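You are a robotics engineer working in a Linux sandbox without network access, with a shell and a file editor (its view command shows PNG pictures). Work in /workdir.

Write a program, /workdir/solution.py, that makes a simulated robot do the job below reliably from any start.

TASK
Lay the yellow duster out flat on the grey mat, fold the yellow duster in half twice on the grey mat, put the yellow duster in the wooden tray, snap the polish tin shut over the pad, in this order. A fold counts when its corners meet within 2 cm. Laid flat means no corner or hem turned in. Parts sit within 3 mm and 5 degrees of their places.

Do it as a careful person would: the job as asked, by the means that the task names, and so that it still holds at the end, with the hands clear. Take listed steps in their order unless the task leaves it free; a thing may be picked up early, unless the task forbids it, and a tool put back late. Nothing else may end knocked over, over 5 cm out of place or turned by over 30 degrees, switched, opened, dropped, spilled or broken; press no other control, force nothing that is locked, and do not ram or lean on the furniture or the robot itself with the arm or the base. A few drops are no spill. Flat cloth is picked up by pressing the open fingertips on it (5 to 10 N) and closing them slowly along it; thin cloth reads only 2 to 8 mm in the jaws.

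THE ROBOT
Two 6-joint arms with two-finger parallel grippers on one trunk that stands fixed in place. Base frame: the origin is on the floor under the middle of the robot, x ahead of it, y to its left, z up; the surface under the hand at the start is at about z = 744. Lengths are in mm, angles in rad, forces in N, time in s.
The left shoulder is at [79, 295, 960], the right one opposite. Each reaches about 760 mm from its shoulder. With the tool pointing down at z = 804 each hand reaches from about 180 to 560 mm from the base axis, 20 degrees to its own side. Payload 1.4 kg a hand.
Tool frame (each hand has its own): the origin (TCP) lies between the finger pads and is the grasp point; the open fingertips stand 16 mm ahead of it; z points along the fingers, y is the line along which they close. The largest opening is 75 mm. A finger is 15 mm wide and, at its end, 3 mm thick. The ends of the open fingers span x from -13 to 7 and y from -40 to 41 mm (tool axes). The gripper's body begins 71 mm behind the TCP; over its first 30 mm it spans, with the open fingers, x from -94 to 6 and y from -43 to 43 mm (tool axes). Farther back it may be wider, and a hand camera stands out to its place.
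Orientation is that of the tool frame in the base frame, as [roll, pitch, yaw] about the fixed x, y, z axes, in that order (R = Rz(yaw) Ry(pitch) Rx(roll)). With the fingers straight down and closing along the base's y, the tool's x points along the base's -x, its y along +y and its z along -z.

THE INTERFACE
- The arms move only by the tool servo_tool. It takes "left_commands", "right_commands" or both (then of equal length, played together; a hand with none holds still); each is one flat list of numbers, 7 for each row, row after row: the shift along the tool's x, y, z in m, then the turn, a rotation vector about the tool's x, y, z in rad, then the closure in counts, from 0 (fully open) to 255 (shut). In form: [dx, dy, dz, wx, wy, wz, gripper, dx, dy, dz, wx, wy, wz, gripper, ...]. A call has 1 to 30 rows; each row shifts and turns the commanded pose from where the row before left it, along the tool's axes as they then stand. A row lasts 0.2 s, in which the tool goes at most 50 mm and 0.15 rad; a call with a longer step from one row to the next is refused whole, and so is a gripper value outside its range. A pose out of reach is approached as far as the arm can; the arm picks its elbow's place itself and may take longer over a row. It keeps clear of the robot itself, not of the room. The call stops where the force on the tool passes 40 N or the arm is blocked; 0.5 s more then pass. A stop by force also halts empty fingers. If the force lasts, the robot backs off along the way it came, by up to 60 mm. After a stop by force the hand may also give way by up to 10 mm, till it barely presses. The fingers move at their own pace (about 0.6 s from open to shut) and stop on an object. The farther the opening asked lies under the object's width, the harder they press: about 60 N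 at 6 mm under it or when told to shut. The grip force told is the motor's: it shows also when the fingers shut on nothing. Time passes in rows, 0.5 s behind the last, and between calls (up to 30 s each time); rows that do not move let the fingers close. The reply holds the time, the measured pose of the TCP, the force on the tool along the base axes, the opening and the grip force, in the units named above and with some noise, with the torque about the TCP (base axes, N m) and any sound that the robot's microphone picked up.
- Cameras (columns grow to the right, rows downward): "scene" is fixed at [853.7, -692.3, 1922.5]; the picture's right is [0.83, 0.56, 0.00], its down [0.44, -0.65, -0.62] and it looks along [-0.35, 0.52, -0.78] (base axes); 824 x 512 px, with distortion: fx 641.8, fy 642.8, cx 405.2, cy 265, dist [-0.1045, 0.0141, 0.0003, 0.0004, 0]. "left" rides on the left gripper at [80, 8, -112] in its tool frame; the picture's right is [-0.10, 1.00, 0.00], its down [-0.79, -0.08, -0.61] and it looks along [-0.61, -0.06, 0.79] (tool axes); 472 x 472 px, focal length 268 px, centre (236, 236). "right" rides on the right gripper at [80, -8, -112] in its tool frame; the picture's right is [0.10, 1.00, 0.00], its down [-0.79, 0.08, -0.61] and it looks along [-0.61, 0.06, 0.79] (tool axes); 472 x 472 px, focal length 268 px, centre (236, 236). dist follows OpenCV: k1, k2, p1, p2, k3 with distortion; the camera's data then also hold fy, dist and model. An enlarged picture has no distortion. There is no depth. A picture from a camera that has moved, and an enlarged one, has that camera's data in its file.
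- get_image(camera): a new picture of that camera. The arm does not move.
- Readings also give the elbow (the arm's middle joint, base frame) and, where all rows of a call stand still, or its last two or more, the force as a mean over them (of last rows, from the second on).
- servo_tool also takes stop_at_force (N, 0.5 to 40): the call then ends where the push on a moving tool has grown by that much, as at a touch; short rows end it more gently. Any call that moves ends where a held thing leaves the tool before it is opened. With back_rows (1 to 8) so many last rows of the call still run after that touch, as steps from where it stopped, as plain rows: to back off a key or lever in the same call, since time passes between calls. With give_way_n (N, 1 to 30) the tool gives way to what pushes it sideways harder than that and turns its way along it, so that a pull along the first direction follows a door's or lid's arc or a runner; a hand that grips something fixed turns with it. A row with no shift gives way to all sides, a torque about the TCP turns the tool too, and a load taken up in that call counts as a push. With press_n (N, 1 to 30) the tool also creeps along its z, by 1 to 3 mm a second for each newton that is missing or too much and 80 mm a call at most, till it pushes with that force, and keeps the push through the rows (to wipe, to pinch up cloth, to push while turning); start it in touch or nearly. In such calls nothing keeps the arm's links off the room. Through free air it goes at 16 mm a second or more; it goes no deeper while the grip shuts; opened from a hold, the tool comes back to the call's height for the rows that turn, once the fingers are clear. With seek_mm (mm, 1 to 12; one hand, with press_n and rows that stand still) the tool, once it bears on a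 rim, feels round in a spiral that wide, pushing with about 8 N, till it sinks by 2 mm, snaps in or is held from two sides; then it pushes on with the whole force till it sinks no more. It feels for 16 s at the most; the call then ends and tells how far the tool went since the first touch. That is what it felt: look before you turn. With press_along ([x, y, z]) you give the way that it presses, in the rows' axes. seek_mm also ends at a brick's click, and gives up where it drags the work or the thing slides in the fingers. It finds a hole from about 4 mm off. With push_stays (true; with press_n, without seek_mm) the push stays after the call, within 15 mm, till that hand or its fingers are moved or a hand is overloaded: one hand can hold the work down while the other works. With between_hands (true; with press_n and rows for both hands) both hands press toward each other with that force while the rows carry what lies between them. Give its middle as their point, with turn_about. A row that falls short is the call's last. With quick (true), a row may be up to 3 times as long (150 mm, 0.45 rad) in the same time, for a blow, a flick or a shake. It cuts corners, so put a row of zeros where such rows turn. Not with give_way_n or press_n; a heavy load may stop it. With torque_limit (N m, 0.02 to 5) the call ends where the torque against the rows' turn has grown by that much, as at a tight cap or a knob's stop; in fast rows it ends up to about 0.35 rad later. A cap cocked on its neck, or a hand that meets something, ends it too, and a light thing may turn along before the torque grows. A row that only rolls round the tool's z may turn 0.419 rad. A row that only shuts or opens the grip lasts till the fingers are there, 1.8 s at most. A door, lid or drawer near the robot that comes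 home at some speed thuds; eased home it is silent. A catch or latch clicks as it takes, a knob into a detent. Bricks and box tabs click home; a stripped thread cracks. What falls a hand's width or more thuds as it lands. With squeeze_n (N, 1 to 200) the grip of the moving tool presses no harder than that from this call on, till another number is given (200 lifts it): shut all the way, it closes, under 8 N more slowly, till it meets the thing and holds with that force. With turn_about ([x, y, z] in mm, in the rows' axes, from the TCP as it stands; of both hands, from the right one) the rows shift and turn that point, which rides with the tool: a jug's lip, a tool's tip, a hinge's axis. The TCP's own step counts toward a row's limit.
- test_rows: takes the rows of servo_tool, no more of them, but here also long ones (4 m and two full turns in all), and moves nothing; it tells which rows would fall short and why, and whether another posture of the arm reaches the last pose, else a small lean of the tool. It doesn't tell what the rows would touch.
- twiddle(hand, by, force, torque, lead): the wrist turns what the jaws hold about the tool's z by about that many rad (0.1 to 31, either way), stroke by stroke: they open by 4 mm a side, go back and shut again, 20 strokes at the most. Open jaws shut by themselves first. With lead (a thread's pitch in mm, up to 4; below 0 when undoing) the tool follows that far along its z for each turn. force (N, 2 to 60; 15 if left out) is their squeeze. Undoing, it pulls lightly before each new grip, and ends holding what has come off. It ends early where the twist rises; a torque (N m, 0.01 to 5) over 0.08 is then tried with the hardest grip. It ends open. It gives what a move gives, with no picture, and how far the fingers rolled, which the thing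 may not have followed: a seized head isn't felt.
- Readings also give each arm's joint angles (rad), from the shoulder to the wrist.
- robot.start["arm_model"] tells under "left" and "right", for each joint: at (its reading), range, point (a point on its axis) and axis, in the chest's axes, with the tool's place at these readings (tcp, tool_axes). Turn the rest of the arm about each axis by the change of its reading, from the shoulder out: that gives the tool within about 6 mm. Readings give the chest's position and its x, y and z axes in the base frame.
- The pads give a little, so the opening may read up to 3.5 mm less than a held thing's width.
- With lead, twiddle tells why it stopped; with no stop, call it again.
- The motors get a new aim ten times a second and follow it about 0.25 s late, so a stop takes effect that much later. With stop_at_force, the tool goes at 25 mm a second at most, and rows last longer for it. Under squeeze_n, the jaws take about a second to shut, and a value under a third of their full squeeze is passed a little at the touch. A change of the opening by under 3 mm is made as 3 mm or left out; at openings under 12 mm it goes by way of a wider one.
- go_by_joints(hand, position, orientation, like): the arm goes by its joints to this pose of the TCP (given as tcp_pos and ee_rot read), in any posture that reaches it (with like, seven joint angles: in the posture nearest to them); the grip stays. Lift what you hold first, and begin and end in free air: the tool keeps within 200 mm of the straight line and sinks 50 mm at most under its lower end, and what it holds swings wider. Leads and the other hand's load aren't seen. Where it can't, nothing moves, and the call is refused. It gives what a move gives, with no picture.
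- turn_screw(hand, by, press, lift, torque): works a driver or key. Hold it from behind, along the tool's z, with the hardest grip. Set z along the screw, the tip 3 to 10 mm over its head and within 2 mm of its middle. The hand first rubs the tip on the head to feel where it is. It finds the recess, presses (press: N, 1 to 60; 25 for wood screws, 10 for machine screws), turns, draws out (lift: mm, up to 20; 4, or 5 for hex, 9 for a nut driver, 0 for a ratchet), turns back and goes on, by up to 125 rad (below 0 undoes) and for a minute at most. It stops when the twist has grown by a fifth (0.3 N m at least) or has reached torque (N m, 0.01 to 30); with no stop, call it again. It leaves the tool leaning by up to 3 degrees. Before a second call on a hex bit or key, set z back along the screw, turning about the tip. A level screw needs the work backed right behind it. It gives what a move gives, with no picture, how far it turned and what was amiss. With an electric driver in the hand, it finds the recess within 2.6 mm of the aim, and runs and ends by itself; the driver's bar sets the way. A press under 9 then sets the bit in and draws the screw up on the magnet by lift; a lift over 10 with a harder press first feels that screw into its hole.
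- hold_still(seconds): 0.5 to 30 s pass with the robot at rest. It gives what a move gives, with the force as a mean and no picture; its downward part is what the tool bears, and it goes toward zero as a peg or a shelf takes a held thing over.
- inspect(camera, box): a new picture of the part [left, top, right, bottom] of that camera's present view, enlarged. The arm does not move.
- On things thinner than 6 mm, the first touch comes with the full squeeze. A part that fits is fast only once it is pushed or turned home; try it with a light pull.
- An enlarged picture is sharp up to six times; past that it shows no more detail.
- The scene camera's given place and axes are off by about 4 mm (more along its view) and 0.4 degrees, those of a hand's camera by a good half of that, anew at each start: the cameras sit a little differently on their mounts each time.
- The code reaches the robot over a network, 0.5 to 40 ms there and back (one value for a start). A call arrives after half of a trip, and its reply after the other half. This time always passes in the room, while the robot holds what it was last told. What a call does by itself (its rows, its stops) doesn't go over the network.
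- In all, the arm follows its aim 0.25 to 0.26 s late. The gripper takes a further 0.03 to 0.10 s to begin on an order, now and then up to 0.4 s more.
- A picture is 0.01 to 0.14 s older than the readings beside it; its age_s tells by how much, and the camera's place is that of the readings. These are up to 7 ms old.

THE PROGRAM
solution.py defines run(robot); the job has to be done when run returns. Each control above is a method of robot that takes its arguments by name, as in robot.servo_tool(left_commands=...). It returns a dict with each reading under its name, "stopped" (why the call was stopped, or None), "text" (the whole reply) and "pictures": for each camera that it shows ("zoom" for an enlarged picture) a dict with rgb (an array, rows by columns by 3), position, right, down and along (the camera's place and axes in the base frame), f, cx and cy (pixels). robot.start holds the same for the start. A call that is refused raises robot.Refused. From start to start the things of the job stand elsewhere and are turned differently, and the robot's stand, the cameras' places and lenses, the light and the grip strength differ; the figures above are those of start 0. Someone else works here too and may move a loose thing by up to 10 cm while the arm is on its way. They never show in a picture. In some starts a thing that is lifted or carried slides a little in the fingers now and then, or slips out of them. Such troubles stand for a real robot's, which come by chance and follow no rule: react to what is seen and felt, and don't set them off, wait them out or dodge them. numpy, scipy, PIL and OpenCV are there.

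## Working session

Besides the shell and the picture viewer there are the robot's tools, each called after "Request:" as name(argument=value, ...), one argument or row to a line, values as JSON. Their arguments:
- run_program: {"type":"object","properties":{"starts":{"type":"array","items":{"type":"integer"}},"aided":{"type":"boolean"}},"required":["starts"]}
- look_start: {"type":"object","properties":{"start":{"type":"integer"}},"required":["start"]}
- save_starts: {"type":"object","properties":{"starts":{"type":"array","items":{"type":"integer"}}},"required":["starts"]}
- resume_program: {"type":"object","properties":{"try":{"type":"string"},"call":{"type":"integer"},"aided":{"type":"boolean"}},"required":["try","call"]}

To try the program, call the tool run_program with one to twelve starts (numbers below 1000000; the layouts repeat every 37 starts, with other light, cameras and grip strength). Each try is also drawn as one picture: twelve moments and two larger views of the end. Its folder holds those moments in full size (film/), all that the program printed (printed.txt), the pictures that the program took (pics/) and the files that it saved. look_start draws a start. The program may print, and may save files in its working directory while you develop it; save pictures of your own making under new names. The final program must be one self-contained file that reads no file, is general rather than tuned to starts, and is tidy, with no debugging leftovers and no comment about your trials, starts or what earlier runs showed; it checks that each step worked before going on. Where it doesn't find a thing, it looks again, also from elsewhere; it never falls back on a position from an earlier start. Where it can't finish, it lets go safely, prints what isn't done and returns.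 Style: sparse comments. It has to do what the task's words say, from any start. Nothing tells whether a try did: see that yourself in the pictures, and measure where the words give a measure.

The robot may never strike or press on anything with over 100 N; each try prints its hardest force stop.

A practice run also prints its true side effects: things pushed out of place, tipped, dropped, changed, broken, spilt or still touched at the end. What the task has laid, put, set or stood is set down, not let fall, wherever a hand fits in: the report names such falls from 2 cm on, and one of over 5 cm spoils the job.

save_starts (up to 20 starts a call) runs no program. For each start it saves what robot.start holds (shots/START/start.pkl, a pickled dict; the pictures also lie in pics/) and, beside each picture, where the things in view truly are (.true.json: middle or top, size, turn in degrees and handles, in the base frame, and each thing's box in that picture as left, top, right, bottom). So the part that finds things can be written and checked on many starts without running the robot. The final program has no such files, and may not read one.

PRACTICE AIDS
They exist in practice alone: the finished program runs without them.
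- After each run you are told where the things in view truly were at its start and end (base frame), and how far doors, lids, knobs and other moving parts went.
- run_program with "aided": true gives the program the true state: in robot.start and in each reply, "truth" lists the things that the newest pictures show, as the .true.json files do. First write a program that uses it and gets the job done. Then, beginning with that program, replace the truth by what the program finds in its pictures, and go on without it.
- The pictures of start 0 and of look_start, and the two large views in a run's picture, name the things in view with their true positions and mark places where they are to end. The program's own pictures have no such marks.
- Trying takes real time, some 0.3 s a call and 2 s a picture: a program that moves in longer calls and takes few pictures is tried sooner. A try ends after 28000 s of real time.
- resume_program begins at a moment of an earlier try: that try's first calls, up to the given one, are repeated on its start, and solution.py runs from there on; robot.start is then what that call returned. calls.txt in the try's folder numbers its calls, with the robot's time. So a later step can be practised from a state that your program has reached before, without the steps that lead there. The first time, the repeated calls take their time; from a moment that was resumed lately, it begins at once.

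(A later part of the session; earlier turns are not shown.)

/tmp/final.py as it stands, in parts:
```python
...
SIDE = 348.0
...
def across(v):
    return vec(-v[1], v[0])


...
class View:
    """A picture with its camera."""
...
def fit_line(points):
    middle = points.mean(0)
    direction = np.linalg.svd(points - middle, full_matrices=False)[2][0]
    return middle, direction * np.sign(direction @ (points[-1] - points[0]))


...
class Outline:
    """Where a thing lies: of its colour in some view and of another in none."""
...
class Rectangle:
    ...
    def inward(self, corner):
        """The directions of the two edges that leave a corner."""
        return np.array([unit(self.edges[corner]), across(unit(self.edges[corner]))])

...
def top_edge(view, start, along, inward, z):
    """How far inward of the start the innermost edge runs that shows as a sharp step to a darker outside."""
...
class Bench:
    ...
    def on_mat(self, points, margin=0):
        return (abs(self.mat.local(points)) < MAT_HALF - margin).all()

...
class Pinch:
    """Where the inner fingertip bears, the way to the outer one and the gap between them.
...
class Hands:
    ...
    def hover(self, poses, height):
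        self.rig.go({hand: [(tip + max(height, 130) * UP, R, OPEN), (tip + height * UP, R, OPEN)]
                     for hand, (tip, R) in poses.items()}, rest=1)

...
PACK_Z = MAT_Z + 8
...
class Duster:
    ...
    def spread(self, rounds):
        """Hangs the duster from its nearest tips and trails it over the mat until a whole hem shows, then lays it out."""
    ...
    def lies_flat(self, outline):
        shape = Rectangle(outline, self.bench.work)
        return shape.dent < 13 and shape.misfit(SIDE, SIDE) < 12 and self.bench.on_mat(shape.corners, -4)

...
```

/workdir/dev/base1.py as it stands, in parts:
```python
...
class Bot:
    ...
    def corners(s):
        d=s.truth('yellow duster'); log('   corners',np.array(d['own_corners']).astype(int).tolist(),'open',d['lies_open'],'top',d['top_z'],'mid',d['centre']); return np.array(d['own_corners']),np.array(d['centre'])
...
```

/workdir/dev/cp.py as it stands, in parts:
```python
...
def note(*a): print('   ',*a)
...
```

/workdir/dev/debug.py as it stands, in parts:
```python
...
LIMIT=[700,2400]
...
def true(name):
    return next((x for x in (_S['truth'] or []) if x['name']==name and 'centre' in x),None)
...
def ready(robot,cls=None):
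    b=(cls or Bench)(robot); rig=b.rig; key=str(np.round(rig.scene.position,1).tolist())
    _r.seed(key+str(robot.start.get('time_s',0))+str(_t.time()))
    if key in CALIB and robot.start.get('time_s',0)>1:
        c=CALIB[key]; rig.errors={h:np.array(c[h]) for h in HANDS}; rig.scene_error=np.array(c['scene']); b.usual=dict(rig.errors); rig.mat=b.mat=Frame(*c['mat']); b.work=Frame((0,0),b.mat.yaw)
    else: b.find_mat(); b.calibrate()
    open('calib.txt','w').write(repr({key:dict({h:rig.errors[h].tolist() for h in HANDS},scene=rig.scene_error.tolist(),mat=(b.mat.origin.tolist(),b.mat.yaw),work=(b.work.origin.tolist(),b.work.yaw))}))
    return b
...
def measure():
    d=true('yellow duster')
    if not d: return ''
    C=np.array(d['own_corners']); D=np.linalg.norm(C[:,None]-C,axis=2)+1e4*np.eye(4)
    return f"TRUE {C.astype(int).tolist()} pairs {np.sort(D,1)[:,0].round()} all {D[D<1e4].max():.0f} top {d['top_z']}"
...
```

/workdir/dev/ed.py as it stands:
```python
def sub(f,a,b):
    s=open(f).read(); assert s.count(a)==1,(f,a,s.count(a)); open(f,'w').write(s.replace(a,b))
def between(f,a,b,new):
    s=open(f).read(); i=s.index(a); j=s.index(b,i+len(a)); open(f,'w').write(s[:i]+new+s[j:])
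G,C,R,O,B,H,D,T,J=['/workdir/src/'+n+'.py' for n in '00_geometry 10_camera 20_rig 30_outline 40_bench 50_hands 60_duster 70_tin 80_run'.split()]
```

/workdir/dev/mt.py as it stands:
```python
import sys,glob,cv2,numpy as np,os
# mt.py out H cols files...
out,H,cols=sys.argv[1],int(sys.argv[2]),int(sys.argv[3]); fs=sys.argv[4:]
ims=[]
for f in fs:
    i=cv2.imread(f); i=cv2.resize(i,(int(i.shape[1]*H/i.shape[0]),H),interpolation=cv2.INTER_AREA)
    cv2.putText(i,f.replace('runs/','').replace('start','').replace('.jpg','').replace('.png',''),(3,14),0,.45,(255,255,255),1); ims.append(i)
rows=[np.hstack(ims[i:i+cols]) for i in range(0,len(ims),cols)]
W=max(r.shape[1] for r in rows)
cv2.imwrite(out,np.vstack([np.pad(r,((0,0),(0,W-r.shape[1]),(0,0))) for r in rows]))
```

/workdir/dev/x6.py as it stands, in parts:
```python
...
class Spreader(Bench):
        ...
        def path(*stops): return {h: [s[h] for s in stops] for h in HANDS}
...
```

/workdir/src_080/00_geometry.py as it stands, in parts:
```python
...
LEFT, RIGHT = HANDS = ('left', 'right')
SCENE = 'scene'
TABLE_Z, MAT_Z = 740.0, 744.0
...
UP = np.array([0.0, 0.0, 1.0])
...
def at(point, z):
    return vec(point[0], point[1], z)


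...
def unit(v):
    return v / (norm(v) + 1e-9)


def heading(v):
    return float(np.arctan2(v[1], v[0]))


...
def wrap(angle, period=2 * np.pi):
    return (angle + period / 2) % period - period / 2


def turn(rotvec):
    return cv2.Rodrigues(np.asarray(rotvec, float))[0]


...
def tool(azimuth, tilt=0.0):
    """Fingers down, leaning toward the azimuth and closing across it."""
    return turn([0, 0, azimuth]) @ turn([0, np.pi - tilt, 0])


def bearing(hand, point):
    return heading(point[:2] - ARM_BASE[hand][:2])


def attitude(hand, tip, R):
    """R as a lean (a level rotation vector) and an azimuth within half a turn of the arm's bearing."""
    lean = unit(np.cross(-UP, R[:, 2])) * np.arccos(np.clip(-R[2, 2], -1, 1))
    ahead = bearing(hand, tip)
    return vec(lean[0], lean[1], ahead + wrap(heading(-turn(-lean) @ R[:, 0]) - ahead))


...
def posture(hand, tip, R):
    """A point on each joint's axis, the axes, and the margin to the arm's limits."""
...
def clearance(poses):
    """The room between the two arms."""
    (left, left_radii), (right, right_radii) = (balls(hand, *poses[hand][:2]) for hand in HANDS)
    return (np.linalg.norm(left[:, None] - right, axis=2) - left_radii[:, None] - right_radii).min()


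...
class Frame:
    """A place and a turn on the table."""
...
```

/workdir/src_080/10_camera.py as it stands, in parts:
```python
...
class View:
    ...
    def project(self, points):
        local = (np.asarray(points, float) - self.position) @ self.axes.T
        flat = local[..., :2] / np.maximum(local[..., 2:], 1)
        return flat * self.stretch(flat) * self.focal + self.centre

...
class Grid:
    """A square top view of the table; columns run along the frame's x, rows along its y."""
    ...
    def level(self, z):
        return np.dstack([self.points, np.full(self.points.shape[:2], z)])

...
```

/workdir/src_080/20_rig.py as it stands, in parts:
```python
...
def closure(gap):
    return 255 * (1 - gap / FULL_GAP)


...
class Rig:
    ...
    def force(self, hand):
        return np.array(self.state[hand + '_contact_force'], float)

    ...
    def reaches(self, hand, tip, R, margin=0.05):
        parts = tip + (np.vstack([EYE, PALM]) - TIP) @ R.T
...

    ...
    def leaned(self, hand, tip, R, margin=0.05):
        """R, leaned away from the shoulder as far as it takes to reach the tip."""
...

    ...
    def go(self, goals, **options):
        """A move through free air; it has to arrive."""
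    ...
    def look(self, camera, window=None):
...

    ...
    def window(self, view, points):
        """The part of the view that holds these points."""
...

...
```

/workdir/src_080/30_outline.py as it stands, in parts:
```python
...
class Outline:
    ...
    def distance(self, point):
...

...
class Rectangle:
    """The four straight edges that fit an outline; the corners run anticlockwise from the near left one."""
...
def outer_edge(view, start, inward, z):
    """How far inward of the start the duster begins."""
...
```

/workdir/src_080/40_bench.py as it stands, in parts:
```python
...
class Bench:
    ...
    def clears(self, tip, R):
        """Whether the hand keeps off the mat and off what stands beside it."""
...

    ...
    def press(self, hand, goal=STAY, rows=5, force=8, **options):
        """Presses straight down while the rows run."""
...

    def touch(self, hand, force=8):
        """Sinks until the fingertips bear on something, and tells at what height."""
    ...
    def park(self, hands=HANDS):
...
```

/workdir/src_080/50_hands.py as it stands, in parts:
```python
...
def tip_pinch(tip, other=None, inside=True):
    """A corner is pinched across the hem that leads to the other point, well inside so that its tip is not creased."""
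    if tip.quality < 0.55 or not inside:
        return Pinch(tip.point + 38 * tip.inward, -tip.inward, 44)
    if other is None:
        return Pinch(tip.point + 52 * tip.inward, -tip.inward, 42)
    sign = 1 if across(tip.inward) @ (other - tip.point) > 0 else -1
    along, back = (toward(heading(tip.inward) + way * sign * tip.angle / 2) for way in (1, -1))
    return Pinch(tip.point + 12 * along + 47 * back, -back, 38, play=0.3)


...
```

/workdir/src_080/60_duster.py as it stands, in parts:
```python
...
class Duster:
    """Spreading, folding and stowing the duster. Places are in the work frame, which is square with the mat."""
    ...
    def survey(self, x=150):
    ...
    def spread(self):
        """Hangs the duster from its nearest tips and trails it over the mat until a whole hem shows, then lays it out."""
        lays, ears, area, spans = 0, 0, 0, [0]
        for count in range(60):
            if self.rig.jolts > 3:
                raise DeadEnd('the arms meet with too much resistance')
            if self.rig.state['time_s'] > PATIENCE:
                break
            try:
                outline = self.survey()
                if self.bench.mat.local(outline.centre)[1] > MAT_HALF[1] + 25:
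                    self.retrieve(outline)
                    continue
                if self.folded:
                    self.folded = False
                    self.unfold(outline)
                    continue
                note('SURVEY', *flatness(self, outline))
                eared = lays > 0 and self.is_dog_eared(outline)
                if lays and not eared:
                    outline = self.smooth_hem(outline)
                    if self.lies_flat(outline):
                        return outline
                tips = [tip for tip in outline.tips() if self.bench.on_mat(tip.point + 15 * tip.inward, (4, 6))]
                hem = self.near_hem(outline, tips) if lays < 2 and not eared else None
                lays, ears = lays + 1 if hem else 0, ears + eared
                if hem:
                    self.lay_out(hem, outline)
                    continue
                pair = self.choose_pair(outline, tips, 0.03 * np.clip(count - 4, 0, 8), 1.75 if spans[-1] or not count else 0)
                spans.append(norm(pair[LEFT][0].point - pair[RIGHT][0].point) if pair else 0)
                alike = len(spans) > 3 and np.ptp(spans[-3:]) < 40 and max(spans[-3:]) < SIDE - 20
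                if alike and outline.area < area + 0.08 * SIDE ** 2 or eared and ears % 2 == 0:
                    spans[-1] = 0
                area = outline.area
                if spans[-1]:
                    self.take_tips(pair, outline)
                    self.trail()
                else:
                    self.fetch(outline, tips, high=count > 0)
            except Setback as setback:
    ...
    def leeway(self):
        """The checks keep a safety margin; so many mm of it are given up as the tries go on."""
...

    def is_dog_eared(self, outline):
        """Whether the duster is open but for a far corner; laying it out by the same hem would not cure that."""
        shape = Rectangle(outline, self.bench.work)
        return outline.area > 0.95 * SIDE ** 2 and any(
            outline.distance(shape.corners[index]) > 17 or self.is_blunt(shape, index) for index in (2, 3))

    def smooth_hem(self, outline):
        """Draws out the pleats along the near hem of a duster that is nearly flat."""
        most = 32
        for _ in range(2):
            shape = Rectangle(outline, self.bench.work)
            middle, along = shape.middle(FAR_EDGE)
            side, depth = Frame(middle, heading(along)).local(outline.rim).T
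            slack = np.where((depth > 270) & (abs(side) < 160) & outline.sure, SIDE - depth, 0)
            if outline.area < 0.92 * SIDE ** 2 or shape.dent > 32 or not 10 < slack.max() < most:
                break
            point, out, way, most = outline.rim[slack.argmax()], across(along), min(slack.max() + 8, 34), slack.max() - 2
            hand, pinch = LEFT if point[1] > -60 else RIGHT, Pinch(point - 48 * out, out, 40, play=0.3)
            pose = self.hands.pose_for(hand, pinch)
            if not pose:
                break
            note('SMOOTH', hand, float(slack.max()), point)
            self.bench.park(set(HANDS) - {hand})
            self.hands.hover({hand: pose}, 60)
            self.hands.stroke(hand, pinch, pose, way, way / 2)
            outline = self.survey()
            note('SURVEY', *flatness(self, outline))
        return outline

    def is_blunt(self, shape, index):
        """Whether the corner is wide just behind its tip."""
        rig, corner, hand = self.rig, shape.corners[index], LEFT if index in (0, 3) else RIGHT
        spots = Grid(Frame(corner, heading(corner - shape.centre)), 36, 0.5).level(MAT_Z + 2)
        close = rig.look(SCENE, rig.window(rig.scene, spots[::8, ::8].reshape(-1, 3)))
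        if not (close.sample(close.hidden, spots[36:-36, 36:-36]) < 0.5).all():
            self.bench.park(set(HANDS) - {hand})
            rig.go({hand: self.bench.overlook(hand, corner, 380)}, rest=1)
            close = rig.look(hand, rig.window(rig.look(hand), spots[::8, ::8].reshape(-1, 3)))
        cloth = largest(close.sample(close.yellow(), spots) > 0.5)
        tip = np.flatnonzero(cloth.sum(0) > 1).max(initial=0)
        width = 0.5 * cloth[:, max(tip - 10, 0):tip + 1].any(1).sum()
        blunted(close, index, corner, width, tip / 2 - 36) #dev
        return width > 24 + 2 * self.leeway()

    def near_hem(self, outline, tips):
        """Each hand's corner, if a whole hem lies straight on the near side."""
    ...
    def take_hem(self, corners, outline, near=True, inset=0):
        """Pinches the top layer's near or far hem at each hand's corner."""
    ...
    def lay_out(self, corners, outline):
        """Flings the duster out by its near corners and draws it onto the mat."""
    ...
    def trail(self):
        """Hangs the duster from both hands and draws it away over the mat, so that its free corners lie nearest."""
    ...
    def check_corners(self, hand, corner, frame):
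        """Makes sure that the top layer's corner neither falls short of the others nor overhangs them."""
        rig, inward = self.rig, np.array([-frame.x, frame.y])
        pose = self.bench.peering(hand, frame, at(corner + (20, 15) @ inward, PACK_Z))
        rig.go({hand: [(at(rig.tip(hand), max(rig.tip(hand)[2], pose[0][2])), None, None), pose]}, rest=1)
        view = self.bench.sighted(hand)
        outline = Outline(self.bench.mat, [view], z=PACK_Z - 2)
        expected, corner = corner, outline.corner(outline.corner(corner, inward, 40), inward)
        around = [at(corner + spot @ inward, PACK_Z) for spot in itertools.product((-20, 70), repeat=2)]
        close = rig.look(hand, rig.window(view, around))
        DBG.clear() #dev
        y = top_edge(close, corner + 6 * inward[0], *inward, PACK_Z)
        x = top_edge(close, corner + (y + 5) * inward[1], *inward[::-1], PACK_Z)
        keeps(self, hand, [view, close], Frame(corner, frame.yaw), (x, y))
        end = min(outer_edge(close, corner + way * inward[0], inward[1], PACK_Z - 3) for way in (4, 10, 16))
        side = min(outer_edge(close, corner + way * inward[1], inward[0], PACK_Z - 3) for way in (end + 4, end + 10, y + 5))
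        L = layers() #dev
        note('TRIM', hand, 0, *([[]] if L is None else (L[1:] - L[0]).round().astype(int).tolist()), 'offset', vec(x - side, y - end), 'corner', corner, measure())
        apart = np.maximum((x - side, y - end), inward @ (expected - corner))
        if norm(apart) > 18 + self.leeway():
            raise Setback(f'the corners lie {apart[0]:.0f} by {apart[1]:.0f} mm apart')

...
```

View /workdir/view/hs.png

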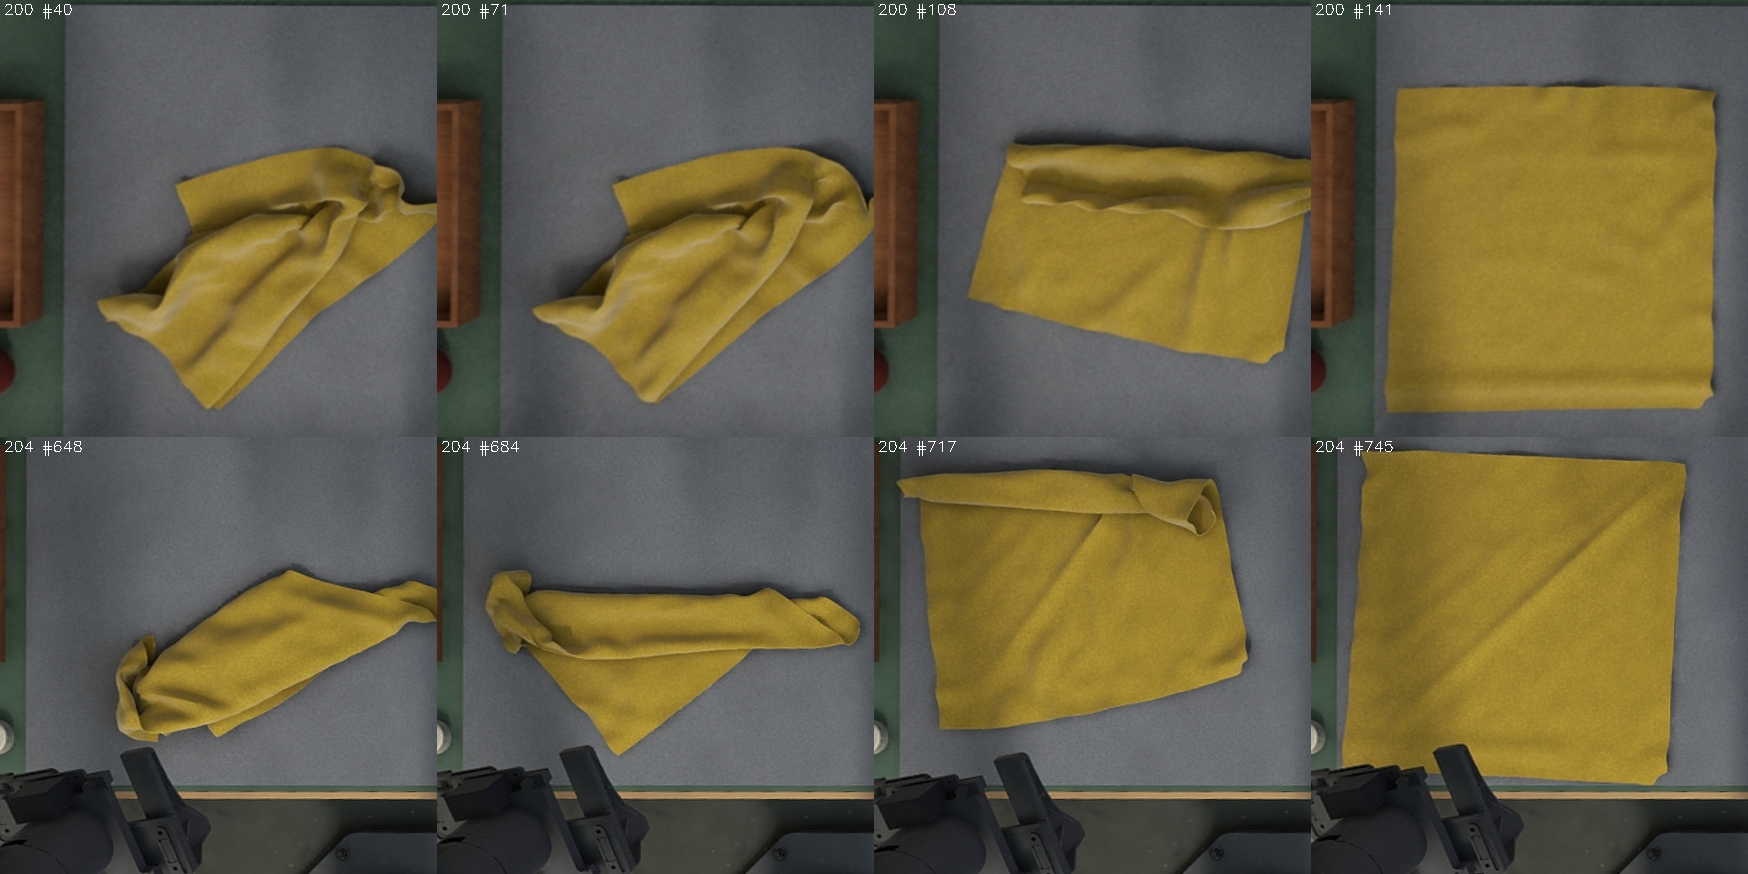

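```bash
cd /workdir && cat dev/build.sh; cat dev/x9.py | head -30; grep -n "^def " dev/hooks.py 2>/dev/null | head -30; awk '$2>105 && $2<125' runs/080_start200/calls.txt | tr '\n' ';'; python3 - <<'EOF'
import numpy as np, solution as S
for hand,pts in (('right',[(638,-174),(665,-290),(715,-340),(715,-190),(715,5)]),('left',[(638,174),(665,60),(715,5),(715,155)])):
    for p in pts:
        tip=S.at(np.array(p,float),744); b=S.bearing(hand,tip)
        ok=[round(t,2) for t in np.arange(0,1.3,.1) if S.posture(hand,tip,S.tool(b,t))[2]>.05]
        ok2=[round(t,2) for t in np.arange(0,1.3,.1) if max(S.posture(hand,tip,S.tool(b,t)@S.turn([0,0,s*np.pi/2]))[2] for s in(1,-1))>.05]
        print(hand,p,ok[:1],ok2[:1])
EOF
```

```text
#!/bin/sh
cd /workdir; cat src/*.py dev/debug.py $@ > solution.py
python3 - >> solution.py <<'E'
import glob
C={}
for f in sorted(glob.glob('/workdir/runs/*/calib.txt')): C.update(eval(open(f).read()))
print('CALIB='+repr(C))
E
python3 -m py_compile solution.py
def main(robot):
    LIMIT[:]=[2200,1650]
    j=Job.__new__(Job); j.bench=ready(robot); j.done=0
    try: j.do_duster()
    except (Setback,DeadEnd) as e: note('GAVE UP',e); j.bench.park()
    note('DUSTER DONE',measure())
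    j.do_tin(); j.bench.park(); note('TIN',lidstate(np.eye(3)))
83 106.5 s servo_tool;84 106.5 s inspect;85 106.6 s get_image;86 106.8 s get_image;87 112.2 s servo_tool;88 113.3 s servo_tool;89 114.3 s servo_tool;90 117.4 s servo_tool;91 117.5 s inspect;92 117.5 s get_image;93 117.7 s get_image;94 121.6 s servo_tool;95 121.7 s inspect;96 121.7 s get_image;97 122.0 s get_image;98 122.3 s get_image;99 123.5 s servo_tool;100 124.2 s servo_tool;right (638, -174) [np.float64(0.5)] [np.float64(0.3)]
right (665, -290) [np.float64(0.5)] [np.float64(0.4)]
right (715, -340) [np.float64(0.8)] [np.float64(0.6)]
right (715, -190) [np.float64(0.8)] [np.float64(0.6)]
right (715, 5) [np.float64(1.1)] [np.float64(1.0)]
left (638, 174) [np.float64(0.5)] [np.float64(0.3)]
left (665, 60) [np.float64(0.7)] [np.float64(0.6)]
left (715, 5) [np.float64(1.1)] [np.float64(1.0)]
left (715, 155) [np.float64(0.8)] [np.float64(0.7)]
```

```bash
cd /workdir && grep -n "^def \|^class \|^LIMIT" dev/debug.py | tr '\n' ';'; grep -n "def ready" -A22 dev/debug.py; grep -n "def true" -A8 dev/debug.py; grep -n "def run" -A22 dev/debug.py
```

```text
5:def note(*a): print(*[round(x,2) if isinstance(x,float) else x for x in a],file=_LOG,flush=True);6:LIMIT=[700,2400];7:class Watchdog(BaseException): pass;8:class Spy:;23:def true(name):;25:def show(bench,o,marks=(),tag=''):;47:def snap(b,name,hand=None):;56:def run(robot):;61:def dump(views,tip,*a):;70:def ready(robot,cls=None):;79:def variant(name,options):;81:def measure():;86:def keep(t,tag,view):;90:def fault(s): note('FAULT',s);91:def peek(rig,hand,tag,point=None,half=75):;99:def closeup(b,o):;103:def lidstate(R,name='polish tin lid'):;108:def zoomed(t,tag,point,radius):;112:def released(b,tag):;121:def flatness(d,o):;123:def marked(view,spots,tag):;126:def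 layers(flat=None):;132:def pack_view(v): return dict(rgb=v.rgb,position=v.position,axes=v.axes,focal=v.focal,centre=v.centre,dist=v.dist,hidden=v.hidden);133:def keeps(t,hand,views,K,top):;144:def corner_shots(d,corners,tag):;150:def blunted(view,index,corner,width,tip):;70:def ready(robot,cls=None):
71-    b=(cls or Bench)(robot); rig=b.rig; key=str(np.round(rig.scene.position,1).tolist())
72-    _r.seed(key+str(robot.start.get('time_s',0))+str(_t.time()))
73-    if key in CALIB and robot.start.get('time_s',0)>1:
74-        c=CALIB[key]; rig.errors={h:np.array(c[h]) for h in HANDS}; rig.scene_error=np.array(c['scene']); b.usual=dict(rig.errors); rig.mat=b.mat=Frame(*c['mat']); b.work=Frame((0,0),b.mat.yaw)
75-    else: b.find_mat(); b.calibrate()
76-    open('calib.txt','w').write(repr({key:dict({h:rig.errors[h].tolist() for h in HANDS},scene=rig.scene_error.tolist(),mat=(b.mat.origin.tolist(),b.mat.yaw),work=(b.work.origin.tolist(),b.work.yaw))}))
77-    return b
78-import random as _r
79-def variant(name,options):
80-    v=_r.choice(options); note('VARIANT',name,v); return v
81-def measure():
82-    d=true('yellow duster')
83-    if not d: return ''
84-    C=np.array(d['own_corners']); D=np.linalg.norm(C[:,None]-C,axis=2)+1e4*np.eye(4)
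85-    return f"TRUE {C.astype(int).tolist()} pairs {np.sort(D,1)[:,0].round()} all {D[D<1e4].max():.0f} top {d['top_z']}"
86-def keep(t,tag,view):
87-    _S['img']+=1
88-    _p.dump(dict(tag=tag,rgb=view.rgb,position=view.position,axes=view.axes,focal=view.focal,centre=view.centre,dist=view.dist,hidden=view.hidden,truth=_S['truth'],pose=t.rig.pose(LEFT),gap=t.rig.gap(LEFT),mat=t.bench.mat.origin),open(f"k{_S['img']:02d}.pkl",'wb'))
89-    cv2.imwrite(f"k{_S['img']:02d}.jpg",view.rgb[...,::-1])
90-def fault(s): note('FAULT',s)
91-def peek(rig,hand,tag,point=None,half=75):
92-    tip,R=rig.pose(hand); p=tip if point is None else point
23:def true(name):
24-    return next((x for x in (_S['truth'] or []) if x['name']==name and 'centre' in x),None)
25-def show(bench,o,marks=(),tag=''):
26-    g=Grid(Frame(bench.mat.world((0,40)),bench.mat.yaw+np.pi/2),350,1.4); L=g.level(MAT_Z+2)[::-1,:][::1,::-1][:, :]
27-    L=g.level(MAT_Z+2)[:,::-1]
28-    def px(p):
29-        q=(g.frame.local(p)-g.ticks[0])/g.cell; return (int(round(len(g.ticks)-1-q[0])),int(round(q[1])))
30-    im=np.zeros(L.shape,np.float32); done=np.zeros(L.shape[:2],bool)
31-    for v in o.views[::-1]:
56:def run(robot):
57-    import traceback
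58-    _S['t0']=_t.time()
59-    try: main(Spy(robot))
60-    except (Exception,Watchdog): note(traceback.format_exc()); print(traceback.format_exc().strip().split('\n')[-1])
61-def dump(views,tip,*a):
62-    d=true('yellow duster'); C=np.array(d['own_corners']) if d else np.zeros((0,3)); ims=[]
63-    for v in views:
64-        im=v.rgb[...,::-1].copy()
65-        cv2.drawMarker(im,tuple(int(x) for x in v.project(tip)),(0,0,255),cv2.MARKER_TILTED_CROSS,12,1)
66-        for i,c in enumerate(C): cv2.putText(im,str(i),tuple(int(x) for x in np.clip(v.project(c),-99,9999)),0,.6,(255,0,255),2)
67-        ims.append(cv2.resize(im,(int(im.shape[1]*472/im.shape[0]),472)))
68-    _S['img']+=1; cv2.imwrite(f"v{_S['img']:02d}.jpg",np.hstack(ims))
69-    note('TIP',_S['img'],tip,*a,'corners',C.astype(int).tolist(),'err',C[C[:,2].argmin()]-tip if len(C) else '')
70-def ready(robot,cls=None):
71-    b=(cls or Bench)(robot); rig=b.rig; key=str(np.round(rig.scene.position,1).tolist())
72-    _r.seed(key+str(robot.start.get('time_s',0))+str(_t.time()))
73-    if key in CALIB and robot.start.get('time_s',0)>1:
74-        c=CALIB[key]; rig.errors={h:np.array(c[h]) for h in HANDS}; rig.scene_error=np.array(c['scene']); b.usual=dict(rig.errors); rig.mat=b.mat=Frame(*c['mat']); b.work=Frame((0,0),b.mat.yaw)
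75-    else: b.find_mat(); b.calibrate()
76-    open('calib.txt','w').write(repr({key:dict({h:rig.errors[h].tolist() for h in HANDS},scene=rig.scene_error.tolist(),mat=(b.mat.origin.tolist(),b.mat.yaw),work=(b.work.origin.tolist(),b.work.yaw))}))
77-    return b
78-import random as _r
```

```bash
cd /workdir && cat > dev/x10.py <<'EOF'
def shot(d,corner,tag):
    rig=d.rig; d.bench.park()
    spots=Grid(Frame(corner,0),50,0.25).level(MAT_Z+2)
    v=rig.look(SCENE,rig.window(rig.scene,spots[::20,::20].reshape(-1,3)))
    im=cv2.remap(v.rgb,v.project(spots.transpose(1,0,2)[::-1,::-1]).astype(np.float32),None,cv2.INTER_LINEAR)
    cv2.imwrite(f'ear_{tag}.jpg',im[...,::-1]); note('SHOT',tag,corner,measure())
def brush(d,hand,corner,out,style):
    rig,bench=d.rig,d.bench; other=LEFT if hand==RIGHT else RIGHT
    spot=at(corner-240*out,MAT_Z); Rp=rig.leaned(other,spot,tool(bearing(other,spot)/2))
    start=at(corner-55*out,MAT_Z); end=at(corner+10*out,MAT_Z)
    if style=='chisel':
        gap=28
        opts=[tool(bearing(hand,end)+sh*wrap(heading(out)-bearing(hand,end)),t)@turn([0,0,s*np.pi/2]) for sh in(.7,.4,0) for t in np.arange(.7,1.2,.1) for s in (1,-1)]
        R=next(R for R in opts if rig.reaches(hand,end,R) and bench.clears(end+8*UP,R))
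        off=R[:,1]*np.sign(R[2,1])*(gap/2+3)
    else:
        gap=2; R=rig.leaned(hand,end,tool(bearing(hand,end))); off=np.zeros(3)
    note('BRUSH',style,attitude(hand,end,R),off,clearance({hand:(start+off,R),other:(spot,Rp)}))
    rig.go({other:[(spot+h*UP,Rp,closure(2)) for h in(130,50,18)],hand:[(start+off+h*UP,R,closure(gap)) for h in(130,50,16)]},step=40)
    bench.touch(other); bench.press(other,force=22,push_stays=True)
    bench.touch(hand,4); p=rig.tip(other); s=rig.tip(hand)
    bench.press(hand,(at(end+off,rig.tip(hand)[2]),None,None),rows=10,force=4)
    note('  stroked',rig.tip(hand)-s,s-start-off,rig.force(hand),rig.force(other),rig.tip(other)-p)
    rig.go({hand:(rig.tip(hand)+60*UP,None,None)})
    rig.go({other:[(rig.tip(other)+h*UP,None,None) for h in(14,90)]},step=20)
def hem_of(d):
    o=d.survey(); tips=o.tips(); return o,d.near_hem(o,tips),tips
def main(robot):
    LIMIT[:]=[900,480]
    b=ready(robot); d=Duster(b)
    o,hem,tips=hem_of(d); note('hem',hem,measure())
    shot(d,hem[RIGHT],'0')
    d.take_hem(hem,o); d.trail()
    o,hem,tips=hem_of(d); note('hem',hem,measure())
    if not hem:
        C=sorted(np.array(true('yellow duster')['own_corners'])[:,:2],key=lambda c:c[0])[:2]; C.sort(key=lambda c:-c[1]); hem=dict(zip(HANDS,C))
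    d.lay_out(hem,o)
    for k,style in enumerate(('chisel','ski','chisel')):
        o=d.survey(); sh=Rectangle(o,b.work); c=sh.corners[2]
        note('dist',[round(o.distance(c)) for c in sh.corners],sh.lengths,float(sh.dent))
        shot(d,c,f'{k+1}')
        if o.distance(c)<5 and k: return
        brush(d,RIGHT,c,unit(c-sh.centre),style)
    shot(d,c,'4')
EOF
sh dev/build.sh dev/x10.py
```

```text
(no output)
```

Request:
resume_program(
  try="080_start200",
  call=93,
  aided=true,
)

```text
start 200: the program ran to its end; ended at 218 s after 89 calls; force stops 0; side effects: none; picture: runs/081_start200/film.png
truly, at the start (base frame, mm): yellow duster middle [360.0, 55.0, 767.0], its own corners [[322.0, 95.0, 747.0], [271.0, 5.0, 756.0], [354.0, 44.0, 780.0], [456.0, 149.0, 754.0]], 23% lying open; grey mat top [495.0, -125.0, 744.0], turned -90.0 degrees; wooden tray top [510.0, 270.0, 746.0], turned -90.0 degrees; polish tin middle [332.0, 205.0, 763.0], turned 170.0 degrees; round pad middle [455.0, 428.0, 748.0], turned -88.0 degrees; polish tin lid middle [314.0, 307.0, 746.0], turned 12.0 degrees; wooden tray middle [510.0, 270.0, 755.0], turned -90.0 degrees
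truly, at the end (base frame, mm): yellow duster middle [462.0, -67.0, 745.0], its own corners [[640.0, 112.0, 746.0], [284.0, 109.0, 745.0], [286.0, -250.0, 747.0], [631.0, -232.0, 755.0]], 100% lying open; grey mat top [495.0, -125.0, 744.0], turned -90.0 degrees; wooden tray top [510.0, 270.0, 746.0], turned -90.0 degrees; polish tin middle [332.0, 205.0, 763.0], turned 170.0 degrees; round pad middle [455.0, 428.0, 748.0], turned -88.0 degrees; left chest side middle [495.0, -505.0, 813.0], turned -90.0 degrees; wooden tray middle [510.0, 270.0, 755.0], turned -90.0 degrees; chest backboard middle [576.0, -565.0, 789.0], turned -90.0 degrees; chest partition middle [495.0, -565.0, 796.0], turned -90.0 degrees; board holder middle [520.0, -565.0, 751.0], turned -90.0 degrees; right chest side middle [495.0, -625.0, 813.0], turned -90.0 degrees
<run_path>.Setback: the arm was stopped on its way
```

```bash
cd /workdir; d=$(ls -d runs/081*); ls $d | tr '\n' ' '; grep -E "SHOT|BRUSH|stroked|dist|hem|Error|line" $d/log.txt | cut -c1-260; python3 dev/mt.py view/ear.png 330 5 $d/ear_*.jpg
```

```text
calib.txt calls.txt ear_0.jpg ear_1.jpg film film.png log.txt o01.pkl o02.pkl o03.pkl o04.pkl o06.pkl o07.pkl o08.pkl o09.pkl o10.pkl o12.pkl pics printed.txt solution.py v01.jpg v02.jpg v03.jpg v04.jpg v05.jpg v06.jpg v07.jpg v08.jpg v09.jpg v10.jpg v11.jpg v12.jpg hem {'left': array([418.4,  88.4]), 'right': array([ 345. , -249.3])} TRUE [[413, 91, 745], [467, -5, 747], [528, -324, 745], [359, -241, 745]] pairs [110. 110. 188. 188.] all 431 top 781.0
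SHOT 0 [ 345.  -249.3] TRUE [[413, 91, 745], [467, -5, 747], [528, -324, 745], [359, -241, 745]] pairs [110. 110. 188. 188.] all 431 top 781.0
hem {'left': array([375.8,  78.4]), 'right': array([ 377.3, -269. ])} TRUE [[616, 99, 747], [370, 76, 745], [375, -275, 750], [629, -242, 747]] pairs [247. 247. 256. 256.] all 445 top 774.0
dist [2, 4, 10, 2] [354.2 354.  350.7 345.6] 10.06
SHOT 1 [ 638.1 -238.9] TRUE [[640, 112, 746], [284, 109, 745], [286, -250, 747], [631, -232, 755]] pairs [344. 356. 346. 344.] all 506 top 755.0
BRUSH chisel [-0.3 -0.6  1. ] [11.3 -6.5 11. ] -48.54
  File "solution.py", line 2139, in run
  File "solution.py", line 2278, in main
  File "solution.py", line 2254, in brush
  File "solution.py", line 497, in go
```

View /workdir/view/ear.png

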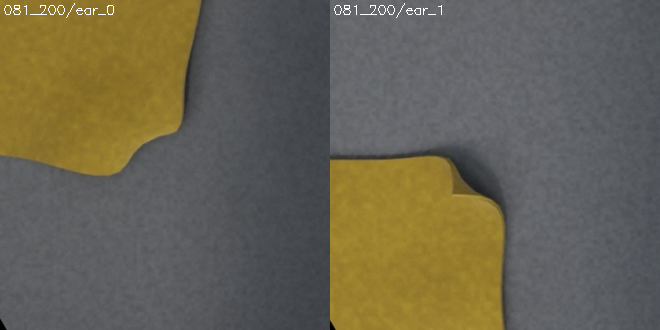

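```bash
cd /workdir && cat > dev/e82.py <<'EOF'
import sys; sys.path.insert(0,'dev')
from ed import *
between(D,"        lays, ears, area, spans = 0, 0, 0, [0]\n","            if self.rig.jolts","""        lays, flips, area, spans = 0, 0, 0, [0]
        for count in range(60):
""")
between(D,"                eared = lays > 0 and self.is_dog_eared(outline)\n","                if hem:\n","""                eared = False
                if lays:
                    outline, eared = self.mend_corners(outline)
                if lays and not eared:
                    outline = self.smooth_hem(outline)
                    if self.lies_flat(outline):
                        return outline
                tips = [tip for tip in outline.tips() if self.bench.on_mat(tip.point + 15 * tip.inward, (4, 6))]
                hem = self.near_hem(outline, tips) if lays < 2 and not eared else None
                lays, flips = lays + 1 if hem else 0, flips + eared
""")
sub(D,"or eared and ears % 2 == 0:","or eared and flips % 4 == 0:")
between(D,"    def is_dog_eared(self, outline):","    def smooth_hem(",'''    def mend_corners(self, outline):
        """Strokes out the far corners that are turned in; tells the outline then and whether any corner still is."""
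        for last in (False, False, True):
            if outline.area < 0.95 * SIDE ** 2:
                break
            shape = Rectangle(outline, self.bench.work)
            self.bench.park()
            ears = [index for index in range(4) if self.is_blunt(shape, index)]
            note('EARS', ears, measure())
            far = [index for index in ears if index > 1 and not last]
            if not [index for index in far if self.brush_out(shape, index)]:
                return outline, bool(ears)
            outline = self.survey()
        return outline, False

    def brush_poses(self, corner, out, hand, other):
        """Poses for one hand at the corner and for the other one on the duster's diagonal, or None."""
        rig, tip = self.rig, at(corner, MAT_Z)
        for tilt, roll, way in itertools.product(np.arange(0, 1.15, 0.05), (0, 0.8, -0.8, 1.5, -1.5), (250, 300, 350)):
            R, spot = tool(bearing(hand, tip), tilt) @ turn([0, 0, roll]), at(corner - way * out, MAT_Z)
            if all(rig.reaches(hand, tip + at(x * out, z), R) for x, z in ((8, 0), (8, 60), (-52, 0))) and self.bench.clears(tip, R):
                poses = {hand: (tip - at(52 * out, 0), R), other: (spot, rig.leaned(other, spot, tool(bearing(other, spot))))}
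                if clearance(poses) > 30 and self.bench.clears(*poses[other]):
                    return poses
        return None

    def brush_out(self, shape, index):
        """Pins the duster and strokes a corner outward; tells whether the hands could get at it."""
        rig, bench, corner = self.rig, self.bench, shape.corners[index]
        (hand, other), out = HANDS if index == 3 else HANDS[::-1], unit(corner - shape.centre)
        poses = self.brush_poses(corner, out, hand, other)
        note('BRUSH', index, poses and (attitude(hand, *poses[hand]), attitude(other, *poses[other]), clearance(poses)))
        if poses:
            bench.park()
            self.hands.hover(poses, 110)
            corner = self.look(SCENE, hand).corner(corner, shape.inward(index))
            poses[hand] = at(corner - 52 * out, MAT_Z), poses[hand][1]
            rig.go({name: [(tip + height * UP, R, closure(2)) for height in (50, 16)] for name, (tip, R) in poses.items()}, step=30)
            bench.touch(other)
            bench.press(other, force=22, push_stays=True)
            bench.touch(hand, 4)
            for x, rows in ((-4, 9), (8, 4)):
                bench.press(hand, (at(corner + x * out, rig.tip(hand)[2]), None, None), rows=rows, force=5)
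                note('  stroked', (rig.tip(hand)[:2] - corner) @ out, (rig.tip(hand)[:2] - corner) @ across(out), rig.tip(hand)[2], rig.force(hand), rig.force(other))
            for name in (hand, other):
                rig.go({name: [(rig.tip(name) + height * UP, None, None) for height in (14, 90)]}, step=20)
        return bool(poses)

''')
sub(D,'''"""Whether the corner is wide just behind its tip."""''','''"""Whether the corner is missing, or wide just behind its tip."""''')
sub(D,"        return width > 24 + 2 * self.leeway()","        return width > 24 + 2 * self.leeway() or index > 1 and tip / 2 < 19")
sub(H,"""    if tip.quality < 0.55 or not inside:
        return Pinch(tip.point + 38 * tip.inward, -tip.inward, 44)
    if other is None:""","""    if not (inside and 1 < tip.angle < 2.05):
        return Pinch(tip.point + 38 * tip.inward, -tip.inward, 44)
    if other is None or tip.quality < 0.55:""")
sub(D,"""        end = min(outer_edge(close, corner + way * inward[0], inward[1], PACK_Z - 3) for way in (4, 10, 16))
        side = min(outer_edge(close, corner + way * inward[1], inward[0], PACK_Z - 3) for way in (end + 4, end + 10, y + 5))
""","""
        def edge(axis, *ways):
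            return min(outer_edge(close, corner + way * inward[1 - axis], inward[axis], PACK_Z - 3) for way in ways)

        end = edge(1, 4, 10, 16)
        side = edge(0, end + 4, end + 10, y + 5)
""")
EOF
python3 dev/e82.py && python3 dev/final.py && cat > dev/ck.py <<'EOF'
import sys,glob,json,cv2,numpy as np,os,itertools
sys.path.insert(0,'/workdir'); from solution import *
def load(f):
    j=json.load(open(f)); j['rgb']=cv2.imread(f[:-4]+'png')[...,::-1].copy(); return View(j)
for st,ns,tr in ((200,(245,289),23),(204,(846,919),25),(211,(280,326),22),(202,(349,391),11),(205,(218,262),11),(206,(702,742),13),(207,(738,781),16),(209,(432,476),7),(210,(299,344),11)):
  for n,h in zip(ns,('right','left')):
    d=f'runs/080_start{st}/pics'; close=load(f'{d}/{n}_zoom.json'); view=load(f'{d}/{n-1}_{h}.json')
    o=Outline(Frame((500,0),0),[view],z=PACK_Z-2); oc=Outline(Frame((500,0),0),[close],z=PACK_Z-2)
    c=oc.rim[np.argmax(oc.rim@[1,-1])]
    loc=o.rim-c; side=o.rim[(abs(loc[:,0])<20)&(loc[:,1]>30)&(loc[:,1]<110)]
    yaw=wrap(heading(fit_line(side)[1])-np.pi/2,np.pi); fr=Frame((0,0),yaw); inward=np.array([-fr.x,fr.y])
    corner=o.corner(o.corner(c,inward,40),inward)
    y=top_edge(close,corner+6*inward[0],*inward,PACK_Z); x=top_edge(close,corner+(y+5)*inward[1],*inward[::-1],PACK_Z)
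    def edge(axis,*ways): return min(outer_edge(close,corner+w*inward[1-axis],inward[axis],PACK_Z-3) for w in ways)
    end=edge(1,4,10,16); side=edge(0,end+4,end+10,y+5); side2=edge(0,end+4,end+10,end+18,end+26,y+5)
    print(st,tr,h,'old',round(x-side,1),round(y-end,1),'side2',round(x-side2,1),'step',[round(float(edge(0,end+k)-side2),1) for k in(3,5)],[round(float(edge(1,side2+k)-end),1) for k in (3,5)])
EOF
python3 dev/ck.py
cat > dev/x11.py <<'EOF'
def main(robot):
    LIMIT[:]=[900,500]
    b=ready(robot); d=Duster(b)
    o=d.survey(); hem=d.near_hem(o,o.tips())
    d.take_hem(hem,o); d.trail()
    d.spread(); note('FLAT',measure())
EOF
sh dev/build.sh dev/x11.py
```

```text
undefined set()
unused []
unused attrs set()
2053 lines; long [1301, 1317]
200 23 right old -0.5 5.5 side2 0.5 step [4.0, 2.5] [3.2, 1.2]
200 23 left old 0.7 0.5 side2 1.4 step [1.5, 1.2] [1.0, 1.0]
204 25 right old 2.5 3.8 side2 4.0 step [26.0, 3.0] [5.2, 0.8]
204 25 left old 3.8 5.5 side2 3.8 step [5.8, 5.2] [20.0, 5.0]
211 22 right old 15.5 8.7 side2 15.5 step [11.0, 10.8] [7.0, 7.0]
211 22 left old 3.0 4.8 side2 11.5 step [11.2, 9.0] [11.2, 11.2]
202 11 right old 1.0 9.0 side2 1.0 step [0.5, 0.0] [2.5, 2.5]
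202 11 left old 1.5 4.0 side2 1.5 step [1.0, 0.2] [-0.5, 0.0]
205 11 right old 0.2 -0.5 side2 0.8 step [1.0, 0.5] [2.2, 0.2]
205 11 left old 2.0 2.5 side2 2.0 step [5.5, 4.0] [14.0, 2.5]
206 13 right old 2.0 12.0 side2 3.0 step [3.5, 1.8] [-0.2, 0.0]
206 13 left old 2.0 7.0 side2 2.0 step [3.2, 3.0] [4.5, 0.0]
207 16 right old 8.0 -0.5 side2 9.5 step [2.0, 2.0] [0.0, 0.0]
207 16 left old 5.5 3.0 side2 6.5 step [2.5, 1.5] [0.0, 0.0]
209 7 right old -0.5 9.0 side2 0.0 step [3.5, 1.0] [0.0, 0.0]
209 7 left old 1.0 2.0 side2 1.0 step [18.8, 0.0] [0.0, 0.0]
210 11 right old 10.8 6.0 side2 10.8 step [19.2, 10.5] [8.0, 8.0]
210 11 left old 3.8 3.0 side2 4.0 step [4.2, 1.8] [0.2, 0.0]
```

Request:
resume_program(
  try="080_start200",
  call=93,
  aided=true,
)

```text
start 200: the program ran to its end; ended at 352 s after 198 calls; force stops 0; side effects: wax cloth is still touched; picture: runs/082_start200/film.png
truly, at the start (base frame, mm): yellow duster middle [360.0, 55.0, 767.0], its own corners [[322.0, 95.0, 747.0], [271.0, 5.0, 756.0], [354.0, 44.0, 780.0], [456.0, 149.0, 754.0]], 23% lying open; grey mat top [495.0, -125.0, 744.0], turned -90.0 degrees; wooden tray top [510.0, 270.0, 746.0], turned -90.0 degrees; polish tin middle [332.0, 205.0, 763.0], turned 170.0 degrees; round pad middle [455.0, 428.0, 748.0], turned -88.0 degrees; polish tin lid middle [314.0, 307.0, 746.0], turned 12.0 degrees; wooden tray middle [510.0, 270.0, 755.0], turned -90.0 degrees
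truly, at the end (base frame, mm): yellow duster middle [543.0, -91.0, 746.0], its own corners [[411.0, 82.0, 745.0], [605.0, 83.0, 749.0], [618.0, -265.0, 747.0], [374.0, -268.0, 745.0]], 81% lying open; grey mat top [495.0, -125.0, 744.0], turned -90.0 degrees; wooden tray top [510.0, 270.0, 746.0], turned -90.0 degrees; polish tin middle [332.0, 205.0, 763.0], turned 170.0 degrees; round pad middle [455.0, 428.0, 748.0], turned -88.0 degrees; wooden tray middle [510.0, 270.0, 755.0], turned -90.0 degrees; left chest side middle [495.0, -505.0, 813.0], turned -90.0 degrees; chest partition middle [495.0, -565.0, 796.0], turned -90.0 degrees; chest cover board middle [345.0, -565.0, 757.0], turned -90.0 degrees; board holder middle [520.0, -565.0, 751.0], turned -90.0 degrees
<run_path>.Watchdog
```

```bash
cd /workdir; d=$(ls -d runs/082*); ls $d | tr '\n' ' '; grep -E "EARS|BRUSH|stroked|BLUNT|blunt|FLAT|SURVEY|SETBACK|LAY|Error|line" $d/log.txt | cut -c1-230; sed -n 150,160p dev/debug.py
```

```text
b13.jpg b14.jpg b15.jpg b16.jpg b24.jpg b25.jpg b26.jpg b27.jpg calib.txt calls.txt film film.png log.txt o01.pkl o02.pkl o03.pkl o04.pkl o06.pkl o07.pkl o08.pkl o09.pkl o10.pkl o12.pkl o17.pkl o18.pkl o19.pkl o20.pkl o21.pkl o23.pkl o28.pkl o29.pkl o30.pkl o31.pkl o33.pkl o34.pkl o35.pkl o36.pkl o37.pkl pics printed.txt solution.py v01.jpg v02.jpg v03.jpg v04.jpg v05.jpg v06.jpg v07.jpg v08.jpg v09.jpg v10.jpg v11.jpg v12.jpg v17.jpg v18.jpg v19.jpg v20.jpg v21.jpg v22.jpg v23.jpg v28.jpg v29.jpg v30.jpg v31.jpg v32.jpg v33.jpg v34.jpg v35.jpg v36.jpg v37.jpg SURVEY lengths [339.2 260.4 357.9 260.9] dent 19.14 area 0.76 yaw 3.99 TRUE [[620, 99, 747], [377, 79, 751], [376, -270, 751], [612, -244, 755]] pairs [244. 244. 237. 237.] all 442 top 774.0
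LAY out
SURVEY lengths [354.7 349.4 348.6 345.1] dent 9.64 area 1.02 yaw 0.41 TRUE [[648, 111, 747], [291, 110, 747], [292, -248, 746], [639, -232, 757]] pairs [343. 357. 348. 343.] all 506 top 757.0
BLUNT 13 0 width 11.0 tip 10.0 true [-12, -2, 3]
BLUNT 14 1 width 12.0 tip 2.5 true [-1, -5, 2]
BLUNT 15 2 width 33.5 tip -8.5 true [-3, 5, 13]
BLUNT 16 3 width 12.5 tip 1.0 true [0, 0, 3]
EARS [2] TRUE [[648, 111, 747], [291, 110, 747], [292, -248, 746], [639, -232, 757]] pairs [343. 357. 348. 343.] all 506 top 757.0
BRUSH 2 (array([ 0. , -0.3, -1.4]), array([-0. , -0. , -0.7]), np.float64(62.98305211259182))
  stroked -14.61 6.46 737.76 [-5.6  2.4  6.1] [ 1.3 -1.2 22.5]
  stroked 6.62 0.46 737.79 [-5.   2.6  4.4] [ 1.8 -0.4 22.4]
LAY out
SURVEY lengths [353.9 350.6 345.9 345.1] dent 9.59 area 1.02 yaw -1.08 TRUE [[647, 103, 747], [289, 110, 747], [293, -248, 746], [638, -244, 759]] pairs [347. 358. 345. 345.] all 499 top 759.0
BLUNT 24 0 width 11.0 tip 8.0 true [-11, -2, 3]
BLUNT 25 1 width 13.0 tip 3.0 true [0, -6, 2]
BLUNT 26 2 width 34.0 tip -7.0 true [-6, 0, 15]
BLUNT 27 3 width 12.0 tip 3.0 true [2, 1, 3]
EARS [2] TRUE [[647, 103, 747], [289, 110, 747], [293, -248, 746], [638, -244, 759]] pairs [347. 358. 345. 345.] all 499 top 759.0
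BRUSH 2 (array([ 0. , -0.3, -1.4]), array([-0. , -0. , -0.7]), np.float64(62.978406601155996))
  stroked -11.48 5.57 737.95 [-3.4  2.2  4.7] [ 1.2 -1.5 21.9]
  stroked 4.41 1.86 737.9 [-4.7  2.4  4.2] [ 1.3 -1.1 22.2]
SURVEY lengths [351.7 318.2 323.5 349. ] dent 10.42 area 0.94 yaw -1.64 TRUE [[650, 85, 747], [294, 103, 747], [327, -253, 746], [648, -245, 757]] pairs [330. 356. 321. 321.] all 497 top 757.0
LAY pair 4.73 [296.7 107.2] [ 330.  -249.1] q 0.95 0.95 links 0.92 0.85 True
SURVEY lengths [344.3 287.5 351.5 275.7] dent 6.53 area 0.82 yaw -0.18 TRUE [[382, 82, 745], [609, 82, 749], [618, -265, 747], [374, -268, 745]] pairs [227. 227. 244. 244.] all 422 top 770.0
LAY out
  File "solution.py", line 2187, in run
  File "solution.py", line 2289, in main
    d.spread(); note('FLAT',measure())
  File "solution.py", line 1278, in spread
    self.lay_out(hem, outline)
  File "solution.py", line 1424, in lay_out
    self.take_hem(corners, outline)
  File "solution.py", line 1417, in take_hem
  File "solution.py", line 1077, in grasp
  File "solution.py", line 1028, in nip
  File "solution.py", line 1021, in alight
  File "solution.py", line 475, in move
  File "solution.py", line 2141, in call
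def blunted(view,index,corner,width,tip):
    _S['img']+=1; d=true('yellow duster'); z=None
    if d:
        C=np.array(d['own_corners']); c=C[np.linalg.norm(C[:,:2]-corner,axis=1).argmin()]; z=(c-at(corner,MAT_Z)).round().astype(int).tolist()
    cv2.imwrite(f"b{_S['img']:02d}.jpg",cv2.putText(cv2.resize(view.rgb[...,::-1],(330,260)),f'{index} w{width:.0f} {z}',(4,250),0,.6,(255,255,255),2))
    note('BLUNT',_S['img'],index,'width',float(width),'tip',float(tip),'true',z)
```

```bash
cd /workdir && d=runs/082_start200; python3 dev/mt.py view/ear.png 330 4 $d/b15.jpg $d/v17.jpg $d/v18.jpg $d/b26.jpg $d/v28.jpg $d/v29.jpg $d/v30.jpg $d/v37.jpg; grep -A3 "stroked 6.62" $d/log.txt | cut -c1-200
```

```text
  stroked 6.62 0.46 737.79 [-5.   2.6  4.4] [ 1.8 -0.4 22.4]
  #84 servo_tool t=215.0 w=226 5  r[642, -246, 838] F[0, -1, -1] g2.5
  #85 servo_tool t=216.6 w=229 5  l[389, 16, 832] F[1, -1, -1] g2.5
  #86 servo_tool t=220.0 w=232 14  l[269, 102, 1086] F[0, 0, -1] g75.0 r[371, -183, 1028] F[1, 1, 0] g75.0
```

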